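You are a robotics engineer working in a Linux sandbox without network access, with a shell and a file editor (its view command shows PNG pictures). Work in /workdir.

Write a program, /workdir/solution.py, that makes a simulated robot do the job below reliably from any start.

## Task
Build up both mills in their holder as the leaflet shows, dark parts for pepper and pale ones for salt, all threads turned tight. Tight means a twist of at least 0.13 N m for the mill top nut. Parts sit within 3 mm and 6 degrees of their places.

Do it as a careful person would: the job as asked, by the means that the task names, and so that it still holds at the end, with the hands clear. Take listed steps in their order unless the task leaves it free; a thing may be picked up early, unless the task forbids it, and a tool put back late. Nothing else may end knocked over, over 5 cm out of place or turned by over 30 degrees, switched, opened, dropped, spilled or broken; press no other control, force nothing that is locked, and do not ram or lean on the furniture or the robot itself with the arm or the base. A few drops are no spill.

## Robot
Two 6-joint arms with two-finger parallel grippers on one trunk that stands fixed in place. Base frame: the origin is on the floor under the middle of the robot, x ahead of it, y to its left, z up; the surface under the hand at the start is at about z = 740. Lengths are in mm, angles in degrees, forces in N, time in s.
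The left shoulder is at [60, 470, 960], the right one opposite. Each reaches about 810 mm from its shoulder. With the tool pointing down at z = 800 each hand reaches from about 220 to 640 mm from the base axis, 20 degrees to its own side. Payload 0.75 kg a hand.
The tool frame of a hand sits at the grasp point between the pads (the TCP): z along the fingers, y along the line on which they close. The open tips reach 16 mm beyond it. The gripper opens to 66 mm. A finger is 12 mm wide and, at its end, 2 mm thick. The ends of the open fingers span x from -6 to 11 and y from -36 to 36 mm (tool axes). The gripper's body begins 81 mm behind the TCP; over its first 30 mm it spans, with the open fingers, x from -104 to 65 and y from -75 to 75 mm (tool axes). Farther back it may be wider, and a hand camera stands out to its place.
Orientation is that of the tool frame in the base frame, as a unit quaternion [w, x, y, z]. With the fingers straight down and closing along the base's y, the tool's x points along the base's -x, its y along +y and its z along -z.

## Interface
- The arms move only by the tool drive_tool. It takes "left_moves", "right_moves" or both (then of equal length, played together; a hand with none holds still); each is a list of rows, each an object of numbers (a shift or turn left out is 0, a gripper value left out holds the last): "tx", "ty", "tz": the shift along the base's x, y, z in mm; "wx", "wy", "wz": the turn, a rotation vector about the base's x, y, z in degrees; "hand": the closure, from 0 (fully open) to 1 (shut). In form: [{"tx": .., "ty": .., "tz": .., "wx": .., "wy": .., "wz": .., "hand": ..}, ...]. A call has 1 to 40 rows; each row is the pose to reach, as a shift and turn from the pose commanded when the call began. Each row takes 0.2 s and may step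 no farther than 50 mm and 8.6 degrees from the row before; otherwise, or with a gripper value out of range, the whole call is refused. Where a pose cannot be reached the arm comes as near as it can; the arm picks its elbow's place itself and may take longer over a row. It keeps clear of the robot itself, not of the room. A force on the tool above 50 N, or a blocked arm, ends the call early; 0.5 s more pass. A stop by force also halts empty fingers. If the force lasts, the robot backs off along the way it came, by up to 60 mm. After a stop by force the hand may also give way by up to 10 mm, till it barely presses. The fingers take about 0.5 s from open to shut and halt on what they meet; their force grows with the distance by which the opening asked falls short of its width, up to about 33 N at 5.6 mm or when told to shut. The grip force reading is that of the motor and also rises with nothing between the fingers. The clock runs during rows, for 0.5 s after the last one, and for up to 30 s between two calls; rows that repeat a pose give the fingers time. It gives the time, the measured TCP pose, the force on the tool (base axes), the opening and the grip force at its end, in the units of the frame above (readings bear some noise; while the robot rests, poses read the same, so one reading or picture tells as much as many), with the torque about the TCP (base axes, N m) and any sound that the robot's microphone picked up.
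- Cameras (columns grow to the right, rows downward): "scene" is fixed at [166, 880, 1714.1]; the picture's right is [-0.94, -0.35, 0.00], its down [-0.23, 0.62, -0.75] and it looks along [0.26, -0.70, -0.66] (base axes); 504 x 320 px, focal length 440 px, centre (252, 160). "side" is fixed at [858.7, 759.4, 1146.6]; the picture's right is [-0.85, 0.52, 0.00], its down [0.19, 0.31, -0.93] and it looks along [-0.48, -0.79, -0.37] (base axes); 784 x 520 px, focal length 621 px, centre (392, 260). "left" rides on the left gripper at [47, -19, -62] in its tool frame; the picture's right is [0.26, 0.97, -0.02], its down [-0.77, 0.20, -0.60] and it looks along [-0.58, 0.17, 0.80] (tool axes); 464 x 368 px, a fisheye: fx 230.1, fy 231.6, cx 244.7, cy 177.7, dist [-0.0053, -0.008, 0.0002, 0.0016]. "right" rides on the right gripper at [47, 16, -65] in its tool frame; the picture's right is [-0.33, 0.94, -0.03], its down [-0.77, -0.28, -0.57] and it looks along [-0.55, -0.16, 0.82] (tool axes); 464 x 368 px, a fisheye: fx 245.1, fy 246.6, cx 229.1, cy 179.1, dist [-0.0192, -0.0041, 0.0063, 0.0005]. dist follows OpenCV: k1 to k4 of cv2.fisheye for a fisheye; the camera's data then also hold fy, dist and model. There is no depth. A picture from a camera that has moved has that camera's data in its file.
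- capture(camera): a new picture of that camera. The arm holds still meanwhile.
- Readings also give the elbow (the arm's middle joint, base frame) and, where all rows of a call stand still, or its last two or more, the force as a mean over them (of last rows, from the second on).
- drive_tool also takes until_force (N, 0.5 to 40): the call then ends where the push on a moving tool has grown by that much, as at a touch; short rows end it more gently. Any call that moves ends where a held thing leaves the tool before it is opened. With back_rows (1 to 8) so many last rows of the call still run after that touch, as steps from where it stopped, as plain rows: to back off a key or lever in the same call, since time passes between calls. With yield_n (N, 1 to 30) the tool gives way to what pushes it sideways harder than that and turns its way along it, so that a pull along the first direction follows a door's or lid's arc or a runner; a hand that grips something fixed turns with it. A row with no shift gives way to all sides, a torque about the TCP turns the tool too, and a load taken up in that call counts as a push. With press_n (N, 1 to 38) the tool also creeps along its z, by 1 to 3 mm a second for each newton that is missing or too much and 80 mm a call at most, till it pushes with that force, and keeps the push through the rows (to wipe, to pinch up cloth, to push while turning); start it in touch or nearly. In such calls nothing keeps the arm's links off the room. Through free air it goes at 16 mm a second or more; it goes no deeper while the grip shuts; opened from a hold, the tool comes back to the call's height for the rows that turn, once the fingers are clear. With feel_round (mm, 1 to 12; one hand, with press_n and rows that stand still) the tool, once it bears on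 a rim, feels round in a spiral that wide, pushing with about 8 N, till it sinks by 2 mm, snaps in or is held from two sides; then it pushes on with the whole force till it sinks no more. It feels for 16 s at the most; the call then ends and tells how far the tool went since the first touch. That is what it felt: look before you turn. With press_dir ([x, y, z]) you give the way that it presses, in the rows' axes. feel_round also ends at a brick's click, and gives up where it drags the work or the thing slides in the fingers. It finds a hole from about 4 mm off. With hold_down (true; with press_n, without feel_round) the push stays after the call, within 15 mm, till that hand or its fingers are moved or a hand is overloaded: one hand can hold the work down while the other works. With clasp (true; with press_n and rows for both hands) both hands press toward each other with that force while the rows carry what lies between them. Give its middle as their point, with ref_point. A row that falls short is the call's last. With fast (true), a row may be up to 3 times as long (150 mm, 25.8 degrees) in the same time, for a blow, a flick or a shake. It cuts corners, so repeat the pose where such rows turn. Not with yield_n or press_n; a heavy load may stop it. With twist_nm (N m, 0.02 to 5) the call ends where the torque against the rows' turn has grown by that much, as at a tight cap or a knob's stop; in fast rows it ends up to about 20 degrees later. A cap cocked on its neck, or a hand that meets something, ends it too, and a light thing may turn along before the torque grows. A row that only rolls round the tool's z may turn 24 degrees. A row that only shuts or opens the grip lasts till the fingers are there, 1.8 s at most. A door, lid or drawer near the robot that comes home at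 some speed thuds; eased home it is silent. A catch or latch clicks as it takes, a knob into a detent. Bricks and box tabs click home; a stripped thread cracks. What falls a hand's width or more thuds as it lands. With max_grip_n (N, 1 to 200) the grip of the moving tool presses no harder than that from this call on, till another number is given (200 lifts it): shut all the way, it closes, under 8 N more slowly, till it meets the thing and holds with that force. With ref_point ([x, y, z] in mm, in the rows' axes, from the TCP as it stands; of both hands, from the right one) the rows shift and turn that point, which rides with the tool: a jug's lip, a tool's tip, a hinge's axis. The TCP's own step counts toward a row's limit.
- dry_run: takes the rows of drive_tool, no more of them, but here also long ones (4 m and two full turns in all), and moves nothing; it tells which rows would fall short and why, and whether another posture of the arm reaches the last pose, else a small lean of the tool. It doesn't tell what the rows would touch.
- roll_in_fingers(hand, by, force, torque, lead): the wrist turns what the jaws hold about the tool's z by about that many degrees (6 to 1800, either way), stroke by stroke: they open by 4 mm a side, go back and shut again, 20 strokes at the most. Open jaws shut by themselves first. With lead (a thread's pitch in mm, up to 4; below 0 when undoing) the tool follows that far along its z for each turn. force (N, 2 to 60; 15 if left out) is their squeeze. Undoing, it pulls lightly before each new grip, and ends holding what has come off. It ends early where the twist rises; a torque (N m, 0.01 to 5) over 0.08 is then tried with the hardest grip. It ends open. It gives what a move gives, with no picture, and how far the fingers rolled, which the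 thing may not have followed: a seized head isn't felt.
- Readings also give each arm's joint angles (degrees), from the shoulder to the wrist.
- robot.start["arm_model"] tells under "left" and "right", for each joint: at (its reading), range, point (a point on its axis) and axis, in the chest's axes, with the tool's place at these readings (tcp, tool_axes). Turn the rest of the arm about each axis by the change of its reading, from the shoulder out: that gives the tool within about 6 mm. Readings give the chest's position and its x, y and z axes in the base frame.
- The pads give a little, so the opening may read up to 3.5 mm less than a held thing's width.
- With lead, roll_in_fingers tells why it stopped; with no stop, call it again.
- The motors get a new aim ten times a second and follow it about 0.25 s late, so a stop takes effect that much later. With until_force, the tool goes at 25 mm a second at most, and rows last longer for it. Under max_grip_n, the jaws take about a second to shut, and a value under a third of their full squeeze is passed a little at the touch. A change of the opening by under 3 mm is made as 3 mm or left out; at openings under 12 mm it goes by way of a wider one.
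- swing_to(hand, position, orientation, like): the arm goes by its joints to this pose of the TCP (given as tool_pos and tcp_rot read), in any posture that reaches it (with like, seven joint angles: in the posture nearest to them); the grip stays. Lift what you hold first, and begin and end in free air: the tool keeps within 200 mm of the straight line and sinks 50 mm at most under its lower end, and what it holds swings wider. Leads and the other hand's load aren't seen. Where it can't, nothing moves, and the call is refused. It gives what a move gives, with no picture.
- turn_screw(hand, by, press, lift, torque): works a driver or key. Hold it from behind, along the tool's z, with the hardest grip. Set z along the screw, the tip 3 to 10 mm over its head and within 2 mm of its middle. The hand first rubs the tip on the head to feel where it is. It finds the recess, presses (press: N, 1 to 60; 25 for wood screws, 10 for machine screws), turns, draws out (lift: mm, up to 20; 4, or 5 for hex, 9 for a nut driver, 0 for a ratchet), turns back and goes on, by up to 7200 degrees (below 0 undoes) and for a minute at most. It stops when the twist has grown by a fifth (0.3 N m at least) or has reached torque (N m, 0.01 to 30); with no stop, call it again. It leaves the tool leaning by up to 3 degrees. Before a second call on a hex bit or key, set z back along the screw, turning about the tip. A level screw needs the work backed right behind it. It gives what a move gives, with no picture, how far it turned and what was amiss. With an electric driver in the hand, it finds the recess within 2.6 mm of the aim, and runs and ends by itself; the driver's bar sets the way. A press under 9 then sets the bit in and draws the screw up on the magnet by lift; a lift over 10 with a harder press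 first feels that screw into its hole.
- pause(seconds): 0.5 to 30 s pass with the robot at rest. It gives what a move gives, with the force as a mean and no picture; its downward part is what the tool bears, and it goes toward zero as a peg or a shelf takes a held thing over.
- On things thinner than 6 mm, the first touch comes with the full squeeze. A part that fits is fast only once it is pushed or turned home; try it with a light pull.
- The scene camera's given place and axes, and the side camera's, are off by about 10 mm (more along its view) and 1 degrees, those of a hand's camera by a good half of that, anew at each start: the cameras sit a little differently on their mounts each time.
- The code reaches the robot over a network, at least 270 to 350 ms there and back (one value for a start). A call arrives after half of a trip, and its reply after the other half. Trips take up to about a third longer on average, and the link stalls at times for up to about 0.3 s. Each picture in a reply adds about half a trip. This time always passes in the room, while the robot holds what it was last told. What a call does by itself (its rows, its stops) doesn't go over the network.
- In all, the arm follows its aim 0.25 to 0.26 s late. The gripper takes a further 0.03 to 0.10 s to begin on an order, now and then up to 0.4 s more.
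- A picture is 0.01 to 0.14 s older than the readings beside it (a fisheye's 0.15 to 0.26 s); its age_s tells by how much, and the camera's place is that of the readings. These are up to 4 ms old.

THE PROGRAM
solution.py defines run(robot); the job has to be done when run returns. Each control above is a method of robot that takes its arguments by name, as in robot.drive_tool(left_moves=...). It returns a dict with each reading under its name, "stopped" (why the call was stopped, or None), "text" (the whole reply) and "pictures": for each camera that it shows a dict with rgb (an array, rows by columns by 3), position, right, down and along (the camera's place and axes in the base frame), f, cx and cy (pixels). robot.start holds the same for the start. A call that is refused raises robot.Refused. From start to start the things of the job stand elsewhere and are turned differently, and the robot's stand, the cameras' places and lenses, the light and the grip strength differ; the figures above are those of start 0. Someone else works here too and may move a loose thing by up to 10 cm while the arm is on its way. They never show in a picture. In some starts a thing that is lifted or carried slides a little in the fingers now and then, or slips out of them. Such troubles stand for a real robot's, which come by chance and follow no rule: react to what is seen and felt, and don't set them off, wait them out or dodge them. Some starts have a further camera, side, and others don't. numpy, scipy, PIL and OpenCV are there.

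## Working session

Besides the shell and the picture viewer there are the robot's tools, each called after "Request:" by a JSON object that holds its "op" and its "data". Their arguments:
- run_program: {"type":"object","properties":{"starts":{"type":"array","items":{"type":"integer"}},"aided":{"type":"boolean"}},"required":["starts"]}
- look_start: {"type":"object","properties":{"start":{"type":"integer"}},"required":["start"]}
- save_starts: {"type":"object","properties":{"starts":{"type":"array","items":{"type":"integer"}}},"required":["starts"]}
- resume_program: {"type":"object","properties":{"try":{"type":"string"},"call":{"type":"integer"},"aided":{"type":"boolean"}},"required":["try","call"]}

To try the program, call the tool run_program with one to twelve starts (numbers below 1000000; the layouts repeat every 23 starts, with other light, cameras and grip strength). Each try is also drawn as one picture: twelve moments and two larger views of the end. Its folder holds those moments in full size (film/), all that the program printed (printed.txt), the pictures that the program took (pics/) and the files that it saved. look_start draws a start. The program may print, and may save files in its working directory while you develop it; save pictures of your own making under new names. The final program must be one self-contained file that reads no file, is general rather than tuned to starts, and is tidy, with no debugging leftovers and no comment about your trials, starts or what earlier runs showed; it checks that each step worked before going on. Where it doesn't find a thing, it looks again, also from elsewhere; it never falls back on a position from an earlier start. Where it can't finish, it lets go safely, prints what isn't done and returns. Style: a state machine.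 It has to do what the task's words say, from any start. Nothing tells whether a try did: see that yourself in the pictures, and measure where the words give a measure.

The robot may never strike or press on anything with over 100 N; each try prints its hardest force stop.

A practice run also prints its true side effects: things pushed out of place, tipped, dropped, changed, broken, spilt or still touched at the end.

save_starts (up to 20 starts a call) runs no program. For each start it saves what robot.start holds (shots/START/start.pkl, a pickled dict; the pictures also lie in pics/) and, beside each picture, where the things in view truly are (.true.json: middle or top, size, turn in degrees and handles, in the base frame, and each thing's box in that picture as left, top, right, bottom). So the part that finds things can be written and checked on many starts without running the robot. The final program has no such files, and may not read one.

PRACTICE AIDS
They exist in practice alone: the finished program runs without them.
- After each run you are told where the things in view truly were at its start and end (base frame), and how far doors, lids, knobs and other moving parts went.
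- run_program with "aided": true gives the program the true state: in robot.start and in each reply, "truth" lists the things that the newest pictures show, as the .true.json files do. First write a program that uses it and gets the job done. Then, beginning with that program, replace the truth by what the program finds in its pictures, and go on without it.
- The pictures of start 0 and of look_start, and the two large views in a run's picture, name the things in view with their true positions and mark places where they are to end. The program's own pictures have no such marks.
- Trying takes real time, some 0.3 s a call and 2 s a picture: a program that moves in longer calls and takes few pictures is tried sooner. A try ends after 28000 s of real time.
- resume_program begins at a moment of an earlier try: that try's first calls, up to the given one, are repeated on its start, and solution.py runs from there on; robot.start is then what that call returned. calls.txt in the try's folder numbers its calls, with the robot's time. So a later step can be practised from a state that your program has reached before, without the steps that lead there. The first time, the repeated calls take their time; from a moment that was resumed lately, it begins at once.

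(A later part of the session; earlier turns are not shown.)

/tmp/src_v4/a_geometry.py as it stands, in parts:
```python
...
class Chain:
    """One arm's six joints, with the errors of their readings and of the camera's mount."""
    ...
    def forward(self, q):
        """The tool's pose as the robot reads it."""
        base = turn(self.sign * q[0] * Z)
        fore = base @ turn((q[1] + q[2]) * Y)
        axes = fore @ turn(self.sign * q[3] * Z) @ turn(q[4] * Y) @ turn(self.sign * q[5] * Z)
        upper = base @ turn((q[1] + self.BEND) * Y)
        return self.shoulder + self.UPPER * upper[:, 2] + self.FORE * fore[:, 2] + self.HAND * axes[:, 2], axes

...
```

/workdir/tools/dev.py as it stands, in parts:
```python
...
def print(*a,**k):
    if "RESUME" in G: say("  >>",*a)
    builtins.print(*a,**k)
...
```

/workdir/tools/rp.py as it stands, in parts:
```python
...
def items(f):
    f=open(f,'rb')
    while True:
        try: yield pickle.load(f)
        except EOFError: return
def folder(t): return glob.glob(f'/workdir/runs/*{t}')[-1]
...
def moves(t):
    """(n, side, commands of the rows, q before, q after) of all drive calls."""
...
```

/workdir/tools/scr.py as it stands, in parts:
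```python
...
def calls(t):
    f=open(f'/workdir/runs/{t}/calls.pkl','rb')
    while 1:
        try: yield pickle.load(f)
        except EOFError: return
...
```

Request:
{"op": "run_program", "data": {"starts": [9,17,23,6,5,11,12,14], "aided": true}}

```text
start 9: the program ran to its end; ended at 1409 s after 880 calls; force stops 0; side effects: none; picture: runs/035_start9/film.png
truly, at the start (base frame, mm): mill holder middle [534.0, -18.0, 764.0], turned 158.0 degrees; pepper grinder shaft middle [595.0, 180.0, 833.0], turned -36.0 degrees; pepper grinder ring middle [483.0, 381.0, 757.0], turned -1.0 degrees; mill spring middle [421.0, 185.0, 771.0], turned -104.0 degrees; pepper mill body middle [372.0, 363.0, 800.0], turned 110.0 degrees; shaft guide middle [453.0, 307.0, 765.0], turned 51.0 degrees; pepper mill head middle [471.0, 222.0, 774.0], turned 124.0 degrees; salt grinder shaft middle [622.0, -232.0, 833.0], turned 57.0 degrees; salt grinder ring middle [668.0, -380.0, 757.0], turned -178.0 degrees; mill spring middle [625.0, -303.0, 771.0], turned 38.0 degrees; salt mill body middle [557.0, -384.0, 807.0], turned -122.0 degrees; shaft guide middle [459.0, -222.0, 765.0], turned 126.0 degrees; salt mill head middle [531.0, -300.0, 774.0], turned -175.0 degrees; mill top nut middle [427.0, 110.0, 766.0], turned -18.0 degrees; mill top nut middle [414.0, -250.0, 759.0], turned 74.0 degrees; parts board middle [507.0, 228.0, 760.0], turned -77.0 degrees
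truly, at the end (base frame, mm): mill holder middle [530.0, -23.0, 764.0], turned 159.0 degrees; pepper grinder shaft middle [577.0, -47.0, 839.0], turned -86.0 degrees; pepper grinder ring middle [577.0, -47.0, 778.0], turned 87.0 degrees; mill spring middle [480.0, -8.0, 798.0], turned -101.0 degrees; pepper mill body middle [576.0, -47.0, 821.0], turned 103.0 degrees; shaft guide middle [576.0, -48.0, 873.0], turned 43.0 degrees; pepper mill head middle [576.0, -48.0, 887.0], turned 146.0 degrees; salt grinder shaft middle [480.0, -9.0, 839.0], turned 35.0 degrees; salt grinder ring middle [480.0, -8.0, 778.0], turned -155.0 degrees; mill spring middle [576.0, -47.0, 798.0], turned 123.0 degrees; salt mill body middle [480.0, -8.0, 821.0], turned -24.0 degrees; shaft guide middle [480.0, -8.0, 873.0], turned 148.0 degrees; salt mill head middle [479.0, -8.0, 887.0], turned -97.0 degrees; mill top nut middle [480.0, -9.0, 914.0], turned 145.0 degrees; mill top nut middle [577.0, -47.0, 914.0], turned -139.0 degrees; parts board middle [508.0, 228.0, 760.0], turned -76.0 degrees
salt nut: tight at 0.27 N m
pepper nut: tight at 0.26 N m
pepper mill: built up and tight
salt mill: built up and tight

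start 17: the program ran to its end; ended at 2577 s after 1517 calls; force stops 0; side effects: none; picture: runs/035_start17/film.png
truly, at the start (base frame, mm): mill holder middle [595.0, -204.0, 760.0], turned -20.0 degrees; pepper grinder shaft middle [620.0, -345.0, 832.0], turned -131.0 degrees; pepper grinder ring middle [662.0, 93.0, 761.0], turned -143.0 degrees; mill spring middle [586.0, 41.0, 767.0], turned -119.0 degrees; pepper mill body middle [580.0, 263.0, 797.0], turned 86.0 degrees; shaft guide middle [507.0, 60.0, 762.0], turned 99.0 degrees; pepper mill head middle [575.0, 160.0, 771.0], turned 74.0 degrees; salt grinder shaft middle [642.0, -5.0, 832.0], turned -146.0 degrees; salt grinder ring middle [443.0, -273.0, 759.0], turned -124.0 degrees; mill spring middle [536.0, -304.0, 767.0], turned -62.0 degrees; salt mill body middle [494.0, -450.0, 805.0], turned -169.0 degrees; shaft guide middle [530.0, -399.0, 762.0], turned 84.0 degrees; salt mill head middle [470.0, -351.0, 771.0], turned 118.0 degrees; mill top nut middle [467.0, 192.0, 755.0], turned 91.0 degrees; mill top nut middle [578.0, -517.0, 762.0], turned -93.0 degrees; parts board middle [532.0, -400.0, 756.0], turned -100.0 degrees
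truly, at the end (base frame, mm): mill holder middle [523.0, -128.0, 760.0], turned -33.0 degrees; pepper grinder shaft middle [480.0, -94.0, 839.0], turned 24.0 degrees; pepper grinder ring middle [480.0, -94.0, 775.0], turned 144.0 degrees; mill spring middle [479.0, -94.0, 796.0], turned -168.0 degrees; pepper mill body middle [480.0, -94.0, 819.0], turned -2.0 degrees; shaft guide middle [480.0, -93.0, 873.0], turned 134.0 degrees; pepper mill head middle [479.0, -93.0, 889.0], turned 152.0 degrees; salt grinder shaft middle [571.0, -153.0, 839.0], turned -96.0 degrees; salt grinder ring middle [571.0, -153.0, 775.0], turned -89.0 degrees; mill spring middle [570.0, -153.0, 796.0], turned -9.0 degrees; salt mill body middle [571.0, -153.0, 819.0], turned -177.0 degrees; shaft guide middle [570.0, -153.0, 873.0], turned 63.0 degrees; salt mill head middle [570.0, -153.0, 889.0], turned 135.0 degrees; mill top nut middle [480.0, -93.0, 916.0], turned 114.0 degrees; mill top nut middle [570.0, -153.0, 916.0], turned -64.0 degrees; parts board middle [532.0, -400.0, 756.0], turned -100.0 degrees
the holder slides hard: stopped in row 13 (right hand): the arm was blocked (hand on something outside); the commanded pose is now the measured one
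the holder slides hard: stopped in row 6 (right hand): the arm was blocked (hand on something outside); the commanded pose is now the measured one
aim: stopped in row 11 (right hand): the held thing left the tool; the commanded pose is now the measured one
lift: stopped in row 5 (left hand): the held thing left the tool; the commanded pose is now the measured one
aim: the shaft isn't where it was
lift: the body isn't in the fingers
salt nut: tight at 0.26 N m
pepper nut: tight at 0.26 N m
the holder slides hard: stopped in row 4 (right hand): the arm was blocked; the commanded pose is now the measured one
put_back: the holder isn't where it should be
the holder slides hard: stopped in row 16 (right hand): the arm was blocked; the commanded pose is now the measured one
the holder slides hard: stopped in row 15 (right hand): the arm was blocked; the commanded pose is now the measured one
the holder slides hard: stopped in row 15 (right hand): the arm was blocked; the commanded pose is now the measured one
the holder slides hard: stopped in row 16 (right hand): the arm was blocked; the commanded pose is now the measured one
the holder slides hard: stopped in row 18 (right hand): the arm was blocked; the commanded pose is now the measured one
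pepper mill: built up and tight
salt mill: built up and tight
not done: the holder is still 104 mm from its old place

start 23: the program ran to its end; ended at 1972 s after 1178 calls; force stops 0; side effects: none; picture: runs/035_start23/film.png
truly, at the start (base frame, mm): mill holder middle [540.0, -108.0, 754.0], turned 165.0 degrees; pepper grinder shaft middle [628.0, 99.0, 821.0], turned -120.0 degrees; pepper grinder ring middle [652.0, 339.0, 747.0], turned 70.0 degrees; mill spring middle [560.0, 320.0, 753.0], turned -175.0 degrees; pepper mill body middle [623.0, 160.0, 796.0], turned 171.0 degrees; shaft guide middle [497.0, 309.0, 748.0], turned -5.0 degrees; pepper mill head middle [532.0, -421.0, 764.0], turned 67.0 degrees; salt grinder shaft middle [608.0, -264.0, 821.0], turned -167.0 degrees; salt grinder ring middle [412.0, -219.0, 747.0], turned -142.0 degrees; mill spring middle [661.0, -253.0, 753.0], turned 31.0 degrees; salt mill body middle [521.0, -325.0, 796.0], turned 31.0 degrees; shaft guide middle [620.0, -449.0, 752.0], turned 134.0 degrees; salt mill head middle [531.0, 159.0, 764.0], turned 104.0 degrees; mill top nut middle [443.0, 285.0, 749.0], turned 145.0 degrees; mill top nut middle [480.0, -268.0, 756.0], turned -58.0 degrees; parts board middle [539.0, -334.0, 750.0], turned -86.0 degrees
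truly, at the end (base frame, mm): mill holder middle [544.0, -106.0, 754.0], turned 161.0 degrees; pepper grinder shaft middle [591.0, -128.0, 828.0], turned 96.0 degrees; pepper grinder ring middle [591.0, -127.0, 768.0], turned 15.0 degrees; mill spring middle [591.0, -127.0, 787.0], turned 158.0 degrees; pepper mill body middle [591.0, -128.0, 809.0], turned 138.0 degrees; shaft guide middle [494.0, -93.0, 861.0], turned -118.0 degrees; pepper mill head middle [591.0, -129.0, 875.0], turned 68.0 degrees; salt grinder shaft middle [494.0, -93.0, 828.0], turned -21.0 degrees; salt grinder ring middle [494.0, -93.0, 768.0], turned -102.0 degrees; mill spring middle [494.0, -94.0, 787.0], turned 115.0 degrees; salt mill body middle [494.0, -93.0, 809.0], turned 101.0 degrees; shaft guide middle [591.0, -129.0, 861.0], turned -164.0 degrees; salt mill head middle [494.0, -93.0, 875.0], turned 37.0 degrees; mill top nut middle [494.0, -93.0, 901.0], turned 60.0 degrees; mill top nut middle [591.0, -128.0, 901.0], turned 22.0 degrees; parts board middle [539.0, -334.0, 750.0], turned -86.0 degrees
lift: stopped in row 5 (left hand): the held thing left the tool; the commanded pose is now the measured one
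lift: stopped in row 5 (right hand): the held thing left the tool; the commanded pose is now the measured one
salt nut: tight at 0.30 N m
pepper nut: tight at 0.27 N m
pepper mill: built up and tight
salt mill: built up and tight

start 6: the program ran to its end; ended at 1688 s after 1043 calls; force stops 0; side effects: none; picture: runs/035_start6/film.png
truly, at the start (base frame, mm): mill holder middle [493.0, 30.0, 761.0], turned 40.0 degrees; pepper grinder shaft middle [588.0, 205.0, 831.0], turned -49.0 degrees; pepper grinder ring middle [464.0, 432.0, 755.0], turned 127.0 degrees; mill spring middle [540.0, 323.0, 768.0], turned 103.0 degrees; pepper mill body middle [539.0, 444.0, 798.0], turned 127.0 degrees; shaft guide middle [578.0, -230.0, 763.0], turned 94.0 degrees; pepper mill head middle [560.0, -295.0, 772.0], turned -134.0 degrees; salt grinder shaft middle [615.0, -143.0, 831.0], turned -174.0 degrees; salt grinder ring middle [429.0, 184.0, 762.0], turned 76.0 degrees; mill spring middle [484.0, -142.0, 768.0], turned -131.0 degrees; salt mill body middle [646.0, -206.0, 805.0], turned -154.0 degrees; shaft guide middle [463.0, -347.0, 759.0], turned -102.0 degrees; salt mill head middle [612.0, 297.0, 772.0], turned -115.0 degrees; mill top nut middle [489.0, 182.0, 764.0], turned 175.0 degrees; mill top nut middle [462.0, -202.0, 764.0], turned 37.0 degrees; parts board middle [516.0, 276.0, 758.0], turned -93.0 degrees
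truly, at the end (base frame, mm): mill holder middle [493.0, 35.0, 761.0], turned 40.0 degrees; pepper grinder shaft middle [449.0, 5.0, 838.0], turned -85.0 degrees; pepper grinder ring middle [449.0, 4.0, 776.0], turned -2.0 degrees; mill spring middle [529.0, 74.0, 796.0], turned 32.0 degrees; pepper mill body middle [449.0, 5.0, 819.0], turned 12.0 degrees; pepper mill head middle [449.0, 5.0, 887.0], turned -49.0 degrees; salt grinder shaft middle [530.0, 74.0, 838.0], turned 156.0 degrees; salt grinder ring middle [530.0, 74.0, 776.0], turned 13.0 degrees; salt mill body middle [530.0, 74.0, 819.0], turned -91.0 degrees; shaft guide middle [449.0, 5.0, 872.0], turned -92.0 degrees; salt mill head middle [530.0, 74.0, 887.0], turned -151.0 degrees; mill top nut middle [530.0, 74.0, 913.0], turned -45.0 degrees; mill top nut middle [449.0, 5.0, 913.0], turned -161.0 degrees; parts board middle [516.0, 276.0, 758.0], turned -92.0 degrees; parts board middle [561.0, -228.0, 758.0], turned -74.0 degrees
lift: stopped in row 6 (right hand): the held thing left the tool; the commanded pose is now the measured one
salt nut: tight at 0.30 N m
pepper nut: tight at 0.26 N m
pepper mill: built up and tight
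salt mill: built up and tight

start 5: the program ran to its end; ended at 1437 s after 895 calls; force stops 0; side effects: none; picture: runs/035_start5/film.png
truly, at the start (base frame, mm): mill holder middle [512.0, -58.0, 746.0], turned -82.0 degrees; pepper grinder shaft middle [612.0, -284.0, 818.0], turned 159.0 degrees; pepper grinder ring middle [415.0, -412.0, 747.0], turned 97.0 degrees; mill spring middle [448.0, 342.0, 745.0], turned -91.0 degrees; pepper mill body middle [561.0, 306.0, 792.0], turned -24.0 degrees; shaft guide middle [434.0, 165.0, 748.0], turned -140.0 degrees; pepper mill head middle [552.0, -393.0, 757.0], turned 127.0 degrees; salt grinder shaft middle [622.0, 142.0, 818.0], turned -30.0 degrees; salt grinder ring middle [620.0, -202.0, 739.0], turned -46.0 degrees; mill spring middle [524.0, -289.0, 753.0], turned -73.0 degrees; salt mill body middle [504.0, -240.0, 792.0], turned 28.0 degrees; shaft guide middle [635.0, 259.0, 748.0], turned -159.0 degrees; salt mill head middle [561.0, 173.0, 757.0], turned 160.0 degrees; mill top nut middle [564.0, 237.0, 749.0], turned -170.0 degrees; mill top nut middle [434.0, -246.0, 749.0], turned 71.0 degrees; parts board middle [542.0, 208.0, 742.0], turned -88.0 degrees
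truly, at the end (base frame, mm): mill holder middle [479.0, -75.0, 746.0], turned -49.0 degrees; pepper grinder shaft middle [446.0, -30.0, 825.0], turned -109.0 degrees; mill spring middle [518.0, -113.0, 782.0], turned -128.0 degrees; pepper mill body middle [446.0, -31.0, 806.0], turned -51.0 degrees; shaft guide middle [446.0, -31.0, 860.0], turned -111.0 degrees; pepper mill head middle [446.0, -31.0, 876.0], turned -86.0 degrees; salt grinder shaft middle [519.0, -112.0, 825.0], turned 7.0 degrees; salt grinder ring middle [519.0, -112.0, 761.0], turned -4.0 degrees; salt mill body middle [520.0, -112.0, 806.0], turned 83.0 degrees; shaft guide middle [518.0, -112.0, 860.0], turned 144.0 degrees; salt mill head middle [518.0, -112.0, 876.0], turned 109.0 degrees; mill top nut middle [446.0, -30.0, 903.0], turned 161.0 degrees; mill top nut middle [519.0, -112.0, 903.0], turned -53.0 degrees; parts board middle [521.0, -336.0, 742.0], turned -102.0 degrees; parts board middle [542.0, 209.0, 742.0], turned -88.0 degrees
salt nut: tight at 0.43 N m
pepper nut: tight at 0.36 N m
pepper mill: built up and tight
salt mill: built up and tight

start 11: the program ran to its end; ended at 785 s after 459 calls; force stops 0; side effects: none; picture: runs/035_start11/film.png
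truly, at the start (base frame, mm): mill holder middle [532.0, -167.0, 752.0], turned -7.0 degrees; pepper grinder shaft middle [596.0, -362.0, 821.0], turned 177.0 degrees; pepper grinder ring middle [527.0, 243.0, 745.0], turned -103.0 degrees; mill spring middle [479.0, 250.0, 751.0], turned 166.0 degrees; pepper mill body middle [451.0, -489.0, 795.0], turned 111.0 degrees; shaft guide middle [497.0, 16.0, 753.0], turned -142.0 degrees; pepper mill head middle [583.0, 166.0, 762.0], turned 33.0 degrees; salt grinder shaft middle [635.0, -19.0, 821.0], turned -36.0 degrees; salt grinder ring middle [478.0, -286.0, 745.0], turned 150.0 degrees; mill spring middle [428.0, -450.0, 758.0], turned 37.0 degrees; salt mill body middle [683.0, 127.0, 795.0], turned 60.0 degrees; shaft guide middle [417.0, -387.0, 753.0], turned 79.0 degrees; salt mill head middle [525.0, -434.0, 762.0], turned 37.0 degrees; mill top nut middle [619.0, 89.0, 754.0], turned -91.0 degrees; mill top nut middle [552.0, -535.0, 754.0], turned -177.0 degrees; parts board middle [579.0, 65.0, 748.0], turned -105.0 degrees
truly, at the end (base frame, mm): mill holder middle [326.0, -27.0, 752.0], turned -21.0 degrees; pepper grinder shaft middle [278.0, -4.0, 828.0], turned -20.0 degrees; pepper grinder ring middle [279.0, -4.0, 766.0], turned -169.0 degrees; mill spring middle [277.0, -4.0, 786.0], turned 175.0 degrees; pepper mill body middle [278.0, -4.0, 809.0], turned -137.0 degrees; shaft guide middle [497.0, 16.0, 753.0], turned -142.0 degrees; pepper mill head middle [583.0, 166.0, 762.0], turned 33.0 degrees; salt grinder shaft middle [377.0, -41.0, 828.0], turned 40.0 degrees; salt grinder ring middle [377.0, -40.0, 766.0], turned 119.0 degrees; mill spring middle [377.0, -41.0, 786.0],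 turned 73.0 degrees; salt mill body middle [330.0, 139.0, 761.0], turned 70.0 degrees; shaft guide middle [421.0, -382.0, 753.0], turned 79.0 degrees; salt mill head middle [529.0, -431.0, 762.0], turned 37.0 degrees; mill top nut middle [619.0, 89.0, 754.0], turned -91.0 degrees; mill top nut middle [554.0, -533.0, 754.0], turned -177.0 degrees; parts board middle [579.0, 65.0, 748.0], turned -105.0 degrees
start: it found no way there; nothing moved
start: it found no way there; nothing moved
start: it found no way there; nothing moved
start: it found no way there; nothing moved
dev stop start 7

start 12: the program ran to its end; ended at 1458 s after 907 calls; force stops 0; side effects: none; picture: runs/035_start12/film.png
truly, at the start (base frame, mm): mill holder middle [511.0, -68.0, 750.0], turned -93.0 degrees; pepper grinder shaft middle [574.0, 105.0, 820.0], turned -134.0 degrees; pepper grinder ring middle [607.0, 320.0, 744.0], turned 70.0 degrees; mill spring middle [402.0, 330.0, 749.0], turned 127.0 degrees; pepper mill body middle [497.0, 278.0, 794.0], turned 99.0 degrees; shaft guide middle [411.0, 120.0, 752.0], turned -116.0 degrees; pepper mill head middle [412.0, 261.0, 761.0], turned 140.0 degrees; salt grinder shaft middle [591.0, -308.0, 820.0], turned 92.0 degrees; salt grinder ring middle [535.0, -314.0, 751.0], turned 69.0 degrees; mill spring middle [479.0, -462.0, 757.0], turned 11.0 degrees; salt mill body middle [588.0, -469.0, 794.0], turned -35.0 degrees; shaft guide middle [434.0, -286.0, 752.0], turned 151.0 degrees; salt mill head middle [465.0, -409.0, 761.0], turned -45.0 degrees; mill top nut middle [450.0, 147.0, 752.0], turned -20.0 degrees; mill top nut middle [496.0, -264.0, 752.0], turned -144.0 degrees; parts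 board middle [508.0, 181.0, 746.0], turned -98.0 degrees
truly, at the end (base frame, mm): mill holder middle [504.0, -64.0, 750.0], turned -89.0 degrees; pepper grinder shaft middle [508.0, -11.0, 827.0], turned -153.0 degrees; pepper grinder ring middle [508.0, -11.0, 765.0], turned -11.0 degrees; mill spring middle [507.0, -11.0, 785.0], turned 99.0 degrees; pepper mill body middle [509.0, -12.0, 808.0], turned 33.0 degrees; shaft guide middle [510.0, -118.0, 861.0], turned -45.0 degrees; pepper mill head middle [508.0, -12.0, 875.0], turned 87.0 degrees; salt grinder shaft middle [510.0, -117.0, 827.0], turned -154.0 degrees; salt grinder ring middle [510.0, -117.0, 765.0], turned 131.0 degrees; mill spring middle [509.0, -116.0, 785.0], turned 105.0 degrees; salt mill body middle [510.0, -118.0, 808.0], turned 53.0 degrees; shaft guide middle [508.0, -12.0, 861.0], turned 160.0 degrees; salt mill head middle [510.0, -118.0, 875.0], turned -23.0 degrees; mill top nut middle [508.0, -11.0, 902.0], turned 156.0 degrees; mill top nut middle [510.0, -117.0, 902.0], turned 73.0 degrees; parts board middle [504.0, -358.0, 746.0], turned -102.0 degrees
salt nut: tight at 0.27 N m
pepper nut: tight at 0.18 N m
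pepper mill: built up and tight
salt mill: built up and tight

start 14: the program ran to its end; ended at 1692 s after 979 calls; force stops 0; side effects: none; picture: runs/035_start14/film.png
truly, at the start (base frame, mm): mill holder middle [519.0, -34.0, 759.0], turned -178.0 degrees; pepper grinder shaft middle [624.0, 131.0, 828.0], turned 37.0 degrees; pepper grinder ring middle [641.0, -326.0, 760.0], turned -108.0 degrees; mill spring middle [533.0, 181.0, 765.0], turned 99.0 degrees; pepper mill body middle [623.0, 263.0, 802.0], turned -100.0 degrees; shaft guide middle [579.0, 186.0, 760.0], turned 64.0 degrees; pepper mill head middle [430.0, 274.0, 769.0], turned -107.0 degrees; salt grinder shaft middle [629.0, -239.0, 828.0], turned 60.0 degrees; salt grinder ring middle [499.0, -326.0, 760.0], turned 17.0 degrees; mill spring middle [580.0, -258.0, 765.0], turned 150.0 degrees; salt mill body middle [687.0, -297.0, 802.0], turned -86.0 degrees; shaft guide middle [491.0, 145.0, 760.0], turned 135.0 degrees; salt mill head middle [514.0, -216.0, 769.0], turned 27.0 degrees; mill top nut middle [449.0, 221.0, 761.0], turned 55.0 degrees; mill top nut middle [520.0, -432.0, 753.0], turned -24.0 degrees; parts board middle [545.0, 193.0, 755.0], turned -86.0 degrees
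truly, at the end (base frame, mm): mill holder middle [513.0, -28.0, 759.0], turned -174.0 degrees; pepper grinder shaft middle [566.0, -27.0, 834.0], turned -58.0 degrees; pepper grinder ring middle [566.0, -27.0, 773.0], turned -41.0 degrees; mill spring middle [566.0, -27.0, 793.0], turned 28.0 degrees; pepper mill body middle [567.0, -27.0, 815.0], turned -94.0 degrees; shaft guide middle [566.0, -27.0, 868.0], turned 68.0 degrees; pepper mill head middle [566.0, -27.0, 883.0], turned -87.0 degrees; salt grinder shaft middle [462.0, -39.0, 834.0], turned -119.0 degrees; salt grinder ring middle [462.0, -39.0, 773.0], turned 111.0 degrees; mill spring middle [462.0, -38.0, 793.0], turned -121.0 degrees; salt mill body middle [463.0, -38.0, 815.0], turned -2.0 degrees; shaft guide middle [462.0, -38.0, 868.0], turned 176.0 degrees; salt mill head middle [462.0, -38.0, 883.0], turned 36.0 degrees; mill top nut middle [462.0, -39.0, 909.0], turned 147.0 degrees; mill top nut middle [566.0, -27.0, 909.0], turned 173.0 degrees; parts board middle [585.0, -294.0, 755.0], turned -81.0 degrees
tow: the holder isn't where it should be
salt nut: tight at 0.24 N m
pepper nut: tight at 0.27 N m
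pepper mill: built up and tight
salt mill: built up and tight
```

```bash
cd /workdir; for s in 9 17 23 6 5 12 14; do grep -A1 "tight at" runs/035_start$s/dev.txt | grep twists | sed "s/^ */$s /"; done; echo; tools/lg 035_start11 425 470 | tail -22; echo; tools/lg 035_start5 0 60 | tail -12;  tools/lg 035_start5 850 900 | tail -22
```

```text
9 twists 5 4 0 5 6 6 5 3 8 15 12 15 19 15 21 27 27 28 gap 37.8
9 twists 0 3 0 6 5 5 3 3 4 1 12 18 21 28 28 gap 37.2
17 twists 9 -3 5 -1 3 0 4 2 -1 4 1 3 5 -1 3 2 6 8 19 21 28 28 gap 38.4
17 twists 2 0 -3 2 3 -2 -2 3 1 3 6 1 2 2 2 6 9 28 22 24 32 gap 39.1
23 twists 0 4 3 2 0 5 0 4 3 9 19 26 20 18 22 19 31 39 gap 37.2
23 twists 2 3 0 -2 3 4 4 5 11 24 22 22 22 19 32 30 gap 37.2
6 twists 3 -2 -1 1 2 -1 6 2 -2 0 6 3 0 0 10 9 31 28 30 gap 37.5
6 twists 2 3 1 2 0 4 2 1 4 4 0 1 2 6 6 6 19 21 16 32 30 gap 38.5
5 twists 4 3 7 2 0 3 -3 1 -2 5 4 11 56 62 gap 38.4
5 twists 7 4 5 7 2 3 -1 1 1 2 1 7 38 63 gap 38.8
12 twists 7 2 8 -5 3 -3 0 2 3 7 0 6 8 13 11 20 15 28 31 23 gap 37.8
12 twists 2 2 1 0 -3 3 1 2 2 0 3 -3 4 25 25 25 23 19 9 11 10 21 24 gap 37.5
14 twists 2 2 4 2 4 0 -1 4 1 3 4 13 20 24 25 24 20 18 26 28 gap 37.4
14 twists 4 5 2 4 5 3 5 2 -1 4 0 3 3 2 1 6 0 1 10 14 19 30 32 gap 37.4

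432 rearrange 7
432 pick 7 left salt body salt [677. 127.8 795.3] pitch 120 h 14 aside
437 pick body [676.2 126. 795.6] mv [-0.8 -1.8 0.3] tilt 179.3 m 0.26 tf [5.8 1. -0.6] tilt 0
 adv 442 True (-22.5 -0.8 12.4) (-12.8 0.6 6.2) (-6.1 -0.4 2.8) (-3.0 -1.2 0.7) (0.1 0.1 -1.0)
443 lift 7
445 held body [5.4 -0.1 11.] mv [2.1 -0.1 -0.3] tilt 179.2 m 0.24 tf [6.6 1. -0.6] tilt 1
445 put_aside 7 gap 45.9
448 held body [4.8 -0.2 11.2] mv [1.5 -0.2 -0.1] tilt 92.2 m 0.16 tf [8. -0.8 -1.4] tilt 88
 adv 453 False (0.3 0.1 5.6) (0.9 -0.6 3.0) (1.6 -1.3 1.5) (1.7 -1.4 1.7)
455 start 7
 >> start: it found no way there; nothing mv
456 recover 7
456 start 7
 >> start: it found no way there; nothing mv
457 recover 7
457 start 7
 >> start: it found no way there; nothing mv
458 recover 7
458 start 7
 >> start: it found no way there; nothing mv
459 recover 7
459 start 7

0 start 0
4 survey 0
851 tighten 13
 >> pepper nut: tight at 0.36 N m
 twists 7 4 5 7 2 3 -1 1 1 2 1 7 38 63 gap 38.8
868 check 13
872 mill head [311.5 57.6 877.1] mv [1. -0.7 0.4] tilt 0.3 m 0.43 tf [3.5 2.4 -1.1] tilt 0
872 check nut [311.3 57.3 904.1] mv [-0.4 -0.3 -0.2] tilt 0.4 m 0.34 tf [2.7 2.7 -0.1] tilt 1
872 holder holder [310.2 1. 731.1] mv [46.2 -30.2 0.4] tilt 0.0 m 0.30 tf [3.8 4. 14.9] tilt 0 dyaw -0
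872 choose 14
872 put_back 14
876 holder holder [309.6 5.7 732.3] mv [-0.6 4.7 1.2] tilt 0.0 m 0.28 tf [4.4 -0.7 13.7] tilt 0 dyaw -0
 adv 881 True (0.9 -29.3 19.9) (0.0 -20.1 13.3) (0.5 -12.2 6.9) (0.4 -4.7 3.6) (0.7 0.4 0.1)
891 holder holder [510.7 -60.2 731.4] mv [-42.8 13.1 -0.9] tilt 0.0 m 0.22 tf [-31.7 -14.8 14.6] tilt 0 dyaw -16
891 put_back 14
891 finish 14
 >> pepper mill: built up and tight
 >> salt mill: built up and tight
```

```bash
cd /workdir; cat tools/lib.py | head -60; tools/py <<'E'
import collections
for s in (9,17,23,6,5,11,12,14):
    o=[]
    for n,name,kw,r in items(folder(f'035_start{s}')+'/calls.pkl'):
        for k in r:
            if 'sound' in k or 'hear' in k or 'micro' in k: o.append((n,r[k]))
    print(s,o)
print(list(r))
E
```

```text
# loads the program's source parts into this namespace
import glob,pickle,sys,os,time,json
for _f in sorted(glob.glob('/workdir/src/*.py')): exec(compile(open(_f).read(),_f,'exec'))
np.set_printoptions(precision=2,suppress=True,linewidth=200)
def grid(ims,cols,out='/workdir/view/a.png'):
    h=max(i.shape[0] for i in ims); w=max(i.shape[1] for i in ims)
    ims=[np.pad(i,((0,h-i.shape[0]),(0,w-i.shape[1]),(0,0))) for i in ims]
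    while len(ims)%cols: ims.append(ims[0]*0)
    cv2.imwrite(out,np.vstack([np.hstack(ims[i:i+cols]) for i in range(0,len(ims),cols)])[...,::-1])
def label(i,t):
    i=np.ascontiguousarray(i); cv2.putText(i,str(t),(3,12),0,.42,(0,0,0),3); cv2.putText(i,str(t),(3,12),0,.42,(255,255,0),1); return i
def load(s):
    log,mount,e,z,T=pickle.load(open(f'/workdir/data/{s}.pkl','rb'))
    ch={k:Chain(k) for k in('left','right')}; ch['left'].errors=e[:15]; ch['right'].errors=e[15:]
    return [View(e['pic'],ch[e['side']],mount[e['side']],66) for e in log],z,T,ch
def have(): return sorted(int(os.path.basename(f)[:-4]) for f in glob.glob('/workdir/data/[0-9]*.pkl'))
def crop(v,th,size=300,r=None,draw=True,others=(),at=None,flip=True):
    c=v.project(th.middle if at is None else at)
    if r is None: r=1.25*np.hypot(th.shape.radius,th.shape.height/2)*240/norm(v.eye-th.middle)
    k=size/(2*r); g=np.stack(np.meshgrid(np.arange(size),np.arange(size)),-1)/k+c-r
    im=cv2.remap(v.rgb,g.astype(np.float32),None,cv2.INTER_CUBIC)
    for t in ([th] if draw is True else draw or []):
        for u in (t.edges(v,max(1,7/k),others)[1]-c+r)*k: cv2.circle(im,tuple((u*16).astype(int)),12,(0,255,0),-1,cv2.LINE_AA,4)
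    return np.ascontiguousarray(im[::-1,::-1]) if flip else im
def kind_of(n): return next((k for k in('guide','shaft','spring','ring','body','head','nut','holder') if k in n),None)
def truths(s,V,z,T):
    """True things in the calibrated frame (gauge from rings, guides and heads)."""
    f=f'/workdir/data/true{s}.pkl'
    k=[u for u in T if 'holder' in u['name']][0]['size'][0]/200
    if not os.path.exists(f):
        A=[];b=[]
        for t in T:
            if kind_of(t['name']) in('ring','guide','head') and t.get('tilt',0)<3:
                th=Thing(kind_of(t['name']),t['centre'],np.eye(3),k); fit(th,[v for v in V if v.sees(th.middle) and norm(v.eye-th.middle)<420],10,0,blurs=(8,5,3,2,1,.6)); d=th.middle-t['centre']; x,y,_=t['centre']
                if th.margin>.22: A+=[[1,0,0,-y,x],[0,1,0,x,y],[0,0,1,0,0]]; b+=list(d)
        from scipy.optimize import least_squares
        pickle.dump(least_squares(lambda g:np.array(A)@g-b,np.zeros(5),loss='soft_l1',x_scale='jac').x,open(f,'wb'))
    g=pickle.load(open(f,'rb')); out=[]
    for t in T:
        x,y,_=t['centre']; c=t['centre']+np.array([[1,0,0,-y,x],[0,1,0,x,y],[0,0,1,0,0]])@g
        if kind_of(t['name']) and not any(norm(c-o[2])<4 for o in out): out.append((kind_of(t['name']),t['name'],c,t.get('tilt',0),t['yaw']))
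    return out,k
def rz_map(pairs,rs,zs,hexa=False,px=3):
    """Mean edge strength of level rings (r, z over the base) for (thing, views) pairs."""
    tot=np.zeros((len(zs),len(rs))); cnt=tot+1e-6
    if hexa: c=heading(np.arange(30,360,60)); ring,tan=along_lines(c,np.roll(c,1,0),.13)
    else: ring=heading(np.arange(0,360,7.5)); tan=np.cross(Z,ring)
    for th,views in pairs:
        for v in views:
            L=ring*rs[:,None,None]+Z*(zs-th.shape.height/2)[:,None,None,None]; P=th.world(L); uv=v.project(P); n=unit(v.project(P+.1*tan@th.axes.T)-uv)[...,::-1]*[1,-1]
            a,b=v.edge_strength(uv,n); s=np.maximum(a-1.5*b,0); w=v.sees(P); a1=v.edge_strength(uv+n,n)[0]; a2=v.edge_strength(uv-n,n)[0]
            tot+=(w*s/(s+4)*np.clip((a-np.maximum(a1,a2))/(a+1)*5,0,1)).sum(-1); cnt+=w.sum(-1)
    m=np.float32(tot/cnt); pk=np.argwhere((m==cv2.dilate(m,np.ones((9,9))))&(m>.35*m.max())); pk=sorted(pk,key=lambda p:-m[tuple(p)])[:8]
    print([(round(float(rs[j]),1),round(float(zs[i]),1),round(float(m[i,j]),2)) for i,j in pk])
    im=cv2.resize(cv2.applyColorMap(np.uint8(m/m.max()*255),cv2.COLORMAP_INFERNO)[...,::-1].copy(),None,fx=px,fy=px,interpolation=0)
    sec=(th.shape.section+[0,th.shape.height/2]-[rs[0],zs[0]])/(rs[1]-rs[0])*px+px/2
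    cv2.polylines(im,[sec.astype(np.int32)],True,(0,255,0)); return im[::-1]
def closeups():
    V,z,T,ch=load(5); mount={v.chain.side:v.mount for v in V}; W={}
    for e in pickle.load(open('/workdir/runs/013_start5/log.pkl','rb')): W.setdefault((e['tag'],e['side']),[]).append(View(e['pic'],ch[e['side']],mount[e['side']],66))
9 []
17 []
23 []
6 []
5 []
11 []
12 []
14 []
['stopped', 'text', 'time_s', 'left_tool_pos', 'left_tcp_rot', 'left_contact_force', 'left_moment', 'left_finger_gap', 'left_finger_force', 'left_joint angles', 'left_elbow', 'right_tool_pos', 'right_tcp_rot', 'right_contact_force', 'right_moment', 'right_finger_gap', 'right_finger_force', 'right_joint angles', 'right_elbow', "right joints allow a turn about the tool's z of", 'chest position', 'chest axes', 'truth', 'pictures']
```

```bash
cd /workdir; tools/lg 035_start17 0 1600 "fit|pick |held|check|bear|feel|thread|lower|regrip|screw|tighten|twists|aim [0-9]|lift|choose|rod|mill |glitter|coils|adv|caught" | cut -c1-200 | head -90
```

```text
0 start 0
4 survey 0
 loose spring(591,43):1.73 bodyp(586,264):1.37 headp(581,161):1.31 bodys(501,-449):1.28 ringp(668,94):1.22 shafts(648,-4):1.20 guide(536,-398):1.09 guide(513,61):1.01 rings(449,-272)L18:1.01 heads(476
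66 tow 0
69 holder holder [600.8 -201.9 745.6] mv [0. 1.5 0.4] tilt 0.0 m 0.36 tf [-5.8 -2.1 14.4] tilt 0 dyaw -0
 ! 77 {} stopped in row 13 (right hand): the arm was blocked (hand on something outside)
 >> the holder slides hard: stopped in row 13 (right hand): the arm was blocked (hand on something outside)
85 holder holder [425.2 -99.8 745.9] mv [48. 29.4 0.2] tilt 0.0 m 0.37 tf [-5.2 -1.2 14.1] tilt 0 dyaw -0
85 tow 0
87 holder holder [424.6 -99.6 745.9] mv [-0.6 0.2 -0.] tilt 0.0 m 0.39 tf [-4.6 -1.4 14.1] tilt 0 dyaw -0
 ! 96 {} stopped in row 6 (right hand): the arm was blocked (hand on something outside)
 >> the holder slides hard: stopped in row 6 (right hand): the arm was blocked (hand on something outside)
104 holder holder [354.7 -40.8 745.7] mv [-51.6 -32.4 -0.2] tilt 0.0 m 0.37 tf [-4.7 -1.2 14.3] tilt 0 dyaw -0
104 tow 0
109 holder holder [356.2 -41.5 746.2] mv [1.4 -0.7 0.5] tilt 0.0 m 0.40 tf [-6.2 -0.5 13.8] tilt 0 dyaw -0
124 holder holder [330. -9.5 746.5] mv [50.8 14.6 0.3] tilt 0.0 m 0.39 tf [-6. -0.5 13.5] tilt 0 dyaw -0
210 recover 2
212 start 2
216 survey 2
278 survey shaft [292.2 29.8 839.3] mv [-0.2 -0.4 0.6] tilt 0.2 m 0.26 tf [-6.2 -0.8 -0.3] tilt 0 dyaw -0
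278 survey shaft [373.8 -41. 839.7] mv [-1.6 -1. 1.1] tilt 0.3 m 0.26 tf [-5.8 -0. -0.7] tilt 0 dyaw -1
 loose spring(591,42):1.55 bodyp(586,264):1.36 headp(581,161):1.34 bodys(501,-449):1.28 ringp(668,94):1.20 guide(513,61):1.10 guide(536,-398):1.09 heads(477,-350):1.03 rings(455,-188):0.92 spring(541,
323 rearrange 3
323 rearrange 3
338 put_aside 3 gap 47.7
359 recover 3
361 start 3
365 survey 3
427 survey shaft [291.7 29.6 839.1] mv [-0.8 -0.7 0.1] tilt 0.1 m 0.26 tf [-5.7 -0.6 -0.1] tilt 0 dyaw -0
427 survey shaft [374.1 -40.9 839.7] mv [-1.3 -1. 0.8] tilt 0.2 m 0.21 tf [-6.1 -0.1 -0.7] tilt 0 dyaw -1
 loose headp(336,151):1.43 bodyp(586,264):1.38 ringp(669,96):1.21 bodys(501,-449):1.17 spring(591,42):1.15 guide(536,-398):1.07 heads(476,-350):1.02 guide(513,61):1.00 spring(541,-305):0.59 nut(474,19
 >> aim: the shaft isn't where it was
645 recover 7
647 put_aside 7 gap 48.3
669 recover 7
671 start 7
675 survey 7
737 survey shaft [291.7 28.7 839.6] mv [-0.5 -1.3 0.2] tilt 0.9 m 0.27 tf [-5.7 0.3 -0.6] tilt 0 dyaw -0
737 survey shaft [374.7 -42. 839.7] mv [-0.5 -1.8 0.4] tilt 1.4 m 0.11 tf [-5.7 1. -0.7] tilt 0 dyaw -1
737 survey body [374.8 -40.7 819.6] mv [-0.1 -0.5 -0.4] tilt 0.6 m 0.23 tf [-6.8 -0.3 -0.6] tilt 0
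 loose bodyp(450,265):1.64 headp(336,151):1.38 guide(536,-398):1.17 guide(513,60):1.03 heads(477,-350):0.99 nut(584,-516):0.69 nut(473,193):0.64 holder 0.30
 >> salt nut: tight at 0.26 N m
1164 holder holder [329.2 -8.8 746.5] mv [-48.4 -19.8 0.2] tilt 0.0 m 0.43 tf [-5.2 -1.2 13.5] tilt 0 dyaw -1
 >> pepper nut: tight at 0.26 N m
1343 holder holder [329.1 -9.2 746.3] mv [51.6 11.9 -0.2] tilt 0.0 m 0.54 tf [-5.1 -0.8 13.7] tilt 0 dyaw -0
1343 put_back 14
1348 holder holder [327.9 -7.8 747.1] mv [-1.3 1.3 0.8] tilt 0.0 m 0.25 tf [-3.9 -2.2 12.9] tilt 0 dyaw 0
 ! 1357 {} stopped in row 4 (right hand): the arm was blocked
 >> the holder slides hard: stopped in row 4 (right hand): the arm was blocked
1364 holder holder [532.9 -181.5 745.7] mv [-12.6 -105.9 -1.4] tilt 0.0 m 0.24 tf [-22.9 69.5 14.3] tilt 0 dyaw -25
1364 put_back 14
1366 holder holder [537.3 -183.8 745.6] mv [4.4 -2.3 -0.] tilt 0.0 m 0.15 tf [-27.3 71.8 14.4] tilt 0 dyaw 30
 >> put_back: the holder isn't where it should be
1366 recover 14
1366 start 14
1370 survey 14
1432 survey shaft [473.9 -76.2 838.5] mv [0.1 0.5 -0.7] tilt 0.5 m 0.06 tf [-6.9 -1.8 0.5] tilt 0 dyaw 4
1432 survey body [472.9 -76.5 819.7] mv [-0.7 0.1 -0.6] tilt 0.7 m 0.08 tf [-5.9 -0.5 -0.7] tilt 0
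1432 survey head [473.5 -76.5 889.5] mv [-0.1 0.7 -0.5] tilt 1.7 m 0.27 tf [-5.5 -0.5 -0.5] tilt 0
1432 survey shaft [566.4 -136.7 839.6] mv [1.7 -0.3 0.4] tilt 2.5 m 0.07 tf [-8.4 -1.3 -0.6] tilt 0 dyaw 4
1432 survey body [563.7 -136.4 819.2] mv [-0.7 -0. -0.7] tilt 0.9 m 0.09 tf [-5.7 -1.6 -0.2] tilt 0
1432 survey head [562.3 -137.2 890.4] mv [-2.4 -0.2 0.7] tilt 2.2 m 0.15 tf [-5.3 0.2 -1.4] tilt 0
 loose holder 0.34
1432 put_back 14
1435 holder holder [516.9 -111.5 746.7] mv [1.1 0.4 0.4] tilt 0.0 m 0.34 tf [-6.9 -0.5 13.3] tilt 0 dyaw -0
 ! 1442 {} stopped in row 16 (right hand): the arm was blocked
 >> the holder slides hard: stopped in row 16 (right hand): the arm was blocked
1449 holder holder [517.2 -111. 746.] mv [28.2 20.5 -0.6] tilt 0.0 m 0.19 tf [-7.2 -1. 14.] tilt 0 dyaw -1
1449 put_back 14
1451 holder holder [517.1 -111.2 746.4] mv [-0.1 -0.2 0.3] tilt 0.0 m 0.34 tf [-7.1 -0.8 13.6] tilt 0 dyaw -0
 ! 1458 {} stopped in row 15 (right hand): the arm was blocked
 >> the holder slides hard: stopped in row 15 (right hand): the arm was blocked
1465 holder holder [516.8 -110.4 746.4] mv [33.5 20.1 0.1] tilt 0.0 m 0.21 tf [-6.8 -1.6 13.6] tilt 0 dyaw -1
1465 put_back 14
1467 holder holder [517. -111.1 746.5] mv [0.2 -0.7 0.] tilt 0.0 m 0.34 tf [-7. -0.9 13.5] tilt 0 dyaw -0
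 ! 1474 {} stopped in row 15 (right hand): the arm was blocked
 >> the holder slides hard: stopped in row 15 (right hand): the arm was blocked
1481 holder holder [517.3 -110.6 746.2] mv [33.2 19. -0.3] tilt 0.0 m 0.20 tf [-7.3 -1.4 13.8] tilt 0 dyaw -0
1481 put_back 14
1483 holder holder [517.1 -111.2 746.4] mv [-0.2 -0.6 0.2] tilt 0.0 m 0.34 tf [-7.1 -0.8 13.6] tilt 0 dyaw -0
 ! 1490 {} stopped in row 16 (right hand): the arm was blocked
 >> the holder slides hard: stopped in row 16 (right hand): the arm was blocked
1497 holder holder [529.6 -126.4 746.1] mv [31.7 19.4 -0.3] tilt 0.0 m 0.22 tf [-6.6 -1.6 13.9] tilt 0 dyaw 0
1497 put_back 14
1499 holder holder [529.9 -127. 746.2] mv [0.3 -0.6 0.2] tilt 0.0 m 0.35 tf [-6.9 -1. 13.8] tilt 0 dyaw 0
 ! 1506 {} stopped in row 18 (right hand): the arm was blocked
 >> the holder slides hard: stopped in row 18 (right hand): the arm was blocked
1513 holder holder [529.5 -126.4 746.4] mv [26.6 19.2 0.1] tilt 0.0 m 0.18 tf [-6.5 -1.6 13.6] tilt 0 dyaw -0
1513 put_back 14
1513 finish 14
```

```bash
cd /workdir; tools/py <<'E'
t='035_start17'
C={c[0]:c for c in items(folder(t)+'/calls.pkl')}
M={m[0]:m for m in moves(t)}
for n in (76,77,78,95,96,97,116,117,118,1354,1355,1356,1357,1358,1441,1442,1443,1457,1458,1459,1490,1491,1506):
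    if n not in M: continue
    _,side,cs,q0,q1=M[n]; ch=Chain(side); r=C[n][3]
    k=len(cs)-1
    if r['stopped']: k=int(r['stopped'].split()[3])
    print(n,side,len(cs)-1,k,'from',ch.forward(q0)[0].round(),'to',ch.forward(q1)[0].round(),'cmd',ch.forward(cs[k])[0].round(),'lag',(cs[k]-q1).round(1),'F',r[side+'_contact_force'],'gap',r[side+'_finger_gap'])
print(C[1442][3]['text'][:600])
E
```

```text
76 right 20 20 from [ 548. -184.  785.] to [ 446. -148.  789.] cmd [ 400. -100.  794.] lag [ 7.  -0.9  0.5  2.  -0.  -0.1] F [18.4, -4.3, -0.8] gap 47.9
77 right 14 13 from [ 446. -148.  789.] to [375. -83. 789.] cmd [307. -32. 788.] lag [ 9.2  0.6 -1.1  1.9  0.5  1.5] F [6.0, 11.2, 1.4] gap 47.9
78 right 3 3 from [375. -83. 789.] to [375. -83. 789.] cmd [311. -27. 801.] lag [ 9.1 -0.6 -1.6  1.6  0.4  1.6] F [7.1, 12.8, -7.0] gap 47.9
95 right 1 1 from [413. -84. 789.] to [413. -83. 789.] cmd [369. -43. 790.] lag [ 5.8  0.2 -0.5  1.9 -0.3  1.5] F [1.5, -19.0, 9.6] gap 46.8
96 right 6 6 from [413. -83. 789.] to [403. -72. 789.] cmd [325. -15. 790.] lag [ 9.7 -0.1  0.1  2.5 -0.3  0. ] F [9.6, 15.5, 1.2] gap 46.8
97 right 3 3 from [403. -72. 789.] to [403. -72. 789.] cmd [330.  -9. 805.] lag [ 9.7 -1.4 -0.6  1.9 -0.3  0.1] F [5.0, 8.8, -9.3] gap 46.8
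116 left 11 11 from [310.  -8. 784.] to [289.  28. 788.] cmd [284.  32. 794.] lag [ 0.4 -1.4  1.3 -0.1  0.4 -1.5] F [9.1, -17.4, -0.4] gap 46.8
117 left 6 6 from [289.  28. 788.] to [290.  29. 788.] cmd [281.  31. 794.] lag [ 0.8 -1.3  1.2 -0.1  0.5 -1.5] F [10.3, -17.6, 1.0] gap 47.0
118 left 3 3 from [290.  29. 788.] to [289.  30. 788.] cmd [293.  22. 801.] lag [-0.1 -1.3 -0.4  0.2 -0.6 -0. ] F [-5.2, 8.6, -1.4] gap 47.0
1354 right 2 2 from [371. -47. 814.] to [372. -48. 814.] cmd [374. -44. 820.] lag [ 0.  -0.2 -0.6 -0.4  0.4  0.2] F [-3.2, -4.1, 5.5] gap 48.5
1355 right 20 20 from [372. -48. 814.] to [464. -89. 812.] cmd [ 512. -136.  815.] lag [-6.4  0.  -1.  -0.3 -1.  -0.6] F [-21.7, 3.4, 11.4] gap 47.2
1356 right 13 13 from [464. -89. 812.] to [ 554. -133.  811.] cmd [ 595. -189.  815.] lag [-6.2  0.  -1.1 -0.4 -0.8 -1. ] F [-25.7, 3.0, 10.0] gap 47.2
1357 right 6 4 from [ 554. -133.  811.] to [ 560. -142.  812.] cmd [ 614. -229.  815.] lag [-9.4 -0.1 -0.8 -0.6 -1.2 -0.7] F [-6.3, -4.7, 2.0] gap 47.2
1358 right 3 3 from [ 560. -142.  812.] to [ 561. -142.  812.] cmd [ 628. -248.  831.] lag [-11.5  -1.4  -0.9   0.6  -1.3  -1.7] F [-1.3, -1.5, -6.7] gap 47.2
1441 right 2 2 from [467. -83. 810.] to [467. -82. 811.] cmd [471. -79. 818.] lag [-0.2 -0.4 -0.6 -0.5 -0.2  0.3] F [-8.1, -11.2, 4.3] gap 48.5
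1442 right 20 16 from [467. -82. 811.] to [473. -88. 812.] cmd [ 529. -165.  812.] lag [-9.9 -1.2  2.7 -3.4 -1.6 -0. ] F [-3.6, -8.1, 2.4] gap 47.5
1443 right 3 3 from [473. -88. 812.] to [474. -88. 814.] cmd [ 548. -180.  827.] lag [-13.7  -3.9   5.8 -10.4  -6.5   2.9] F [-1.5, -3.7, -5.2] gap 47.5
1457 right 2 2 from [466. -83. 810.] to [467. -82. 810.] cmd [471. -79. 818.] lag [-0.1 -0.5 -0.5 -0.3 -0.3 -0.1] F [-1.0, 3.7, 2.7] gap 49.1
1458 right 20 15 from [467. -82. 810.] to [469. -87. 812.] cmd [ 525. -159.  812.] lag [-9.7 -1.   2.4 -3.5 -2.1  0.2] F [-2.1, -6.6, 1.4] gap 48.9
1459 right 3 3 from [469. -87. 812.] to [470. -86. 813.] cmd [ 548. -180.  826.] lag [-14.4  -4.2   6.6 -12.3  -7.9   3.9] F [-1.8, -3.2, -4.9] gap 48.9
1490 right 20 16 from [468. -83. 810.] to [ 485. -102.  811.] cmd [ 529. -165.  812.] lag [-8.  -1.1  2.2 -2.9 -1.3  0.6] F [-3.3, -10.3, 3.1] gap 47.7
1491 right 3 3 from [ 485. -102.  811.] to [ 485. -102.  812.] cmd [ 548. -180.  827.] lag [-11.9  -3.7   5.2 -10.2  -6.1   4. ] F [-0.8, -4.0, -4.1] gap 47.7
1506 right 20 18 from [480. -99. 810.] to [ 486. -103.  811.] cmd [ 538. -177.  812.] lag [-9.5 -1.1  2.1 -3.1 -1.6  0.4] F [-5.8, -8.9, 2.9] gap 47.7
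time_s: 2445.4
left_tool_pos: [281.5, 369.6, 1000.5]
left_tcp_rot: [0.001, 0.215, 0.977, 0.001]
left_contact_force: [1.2, -1.5, 0.8]
left_moment: [0.1, 0.07, -0.02]
left_finger_gap: 65.9
left_finger_force: 0.0
left_joint angles: [24.4, -20.8, 0.0, 122.6, -0.1, 78.0, -0.3]
left_elbow: [13.9, 490.9, 1262.0]
right_tool_pos: [473.3, -88.4, 811.5]
right_tcp_rot: [0.489, 0.059, 0.87, 0.0]
right_contact_force: [-3.6, -8.1, 2.4]
right_moment: [0.14, 0.03, 0.31]
right_finger_gap: 47.5
right_finger_force: 30.1
right_joint angles: [58.3, 44.7, 0.0, 91.1, -84.1, 49.3, 129.4]
right_elbow: [193.0, -255.0, 1
```

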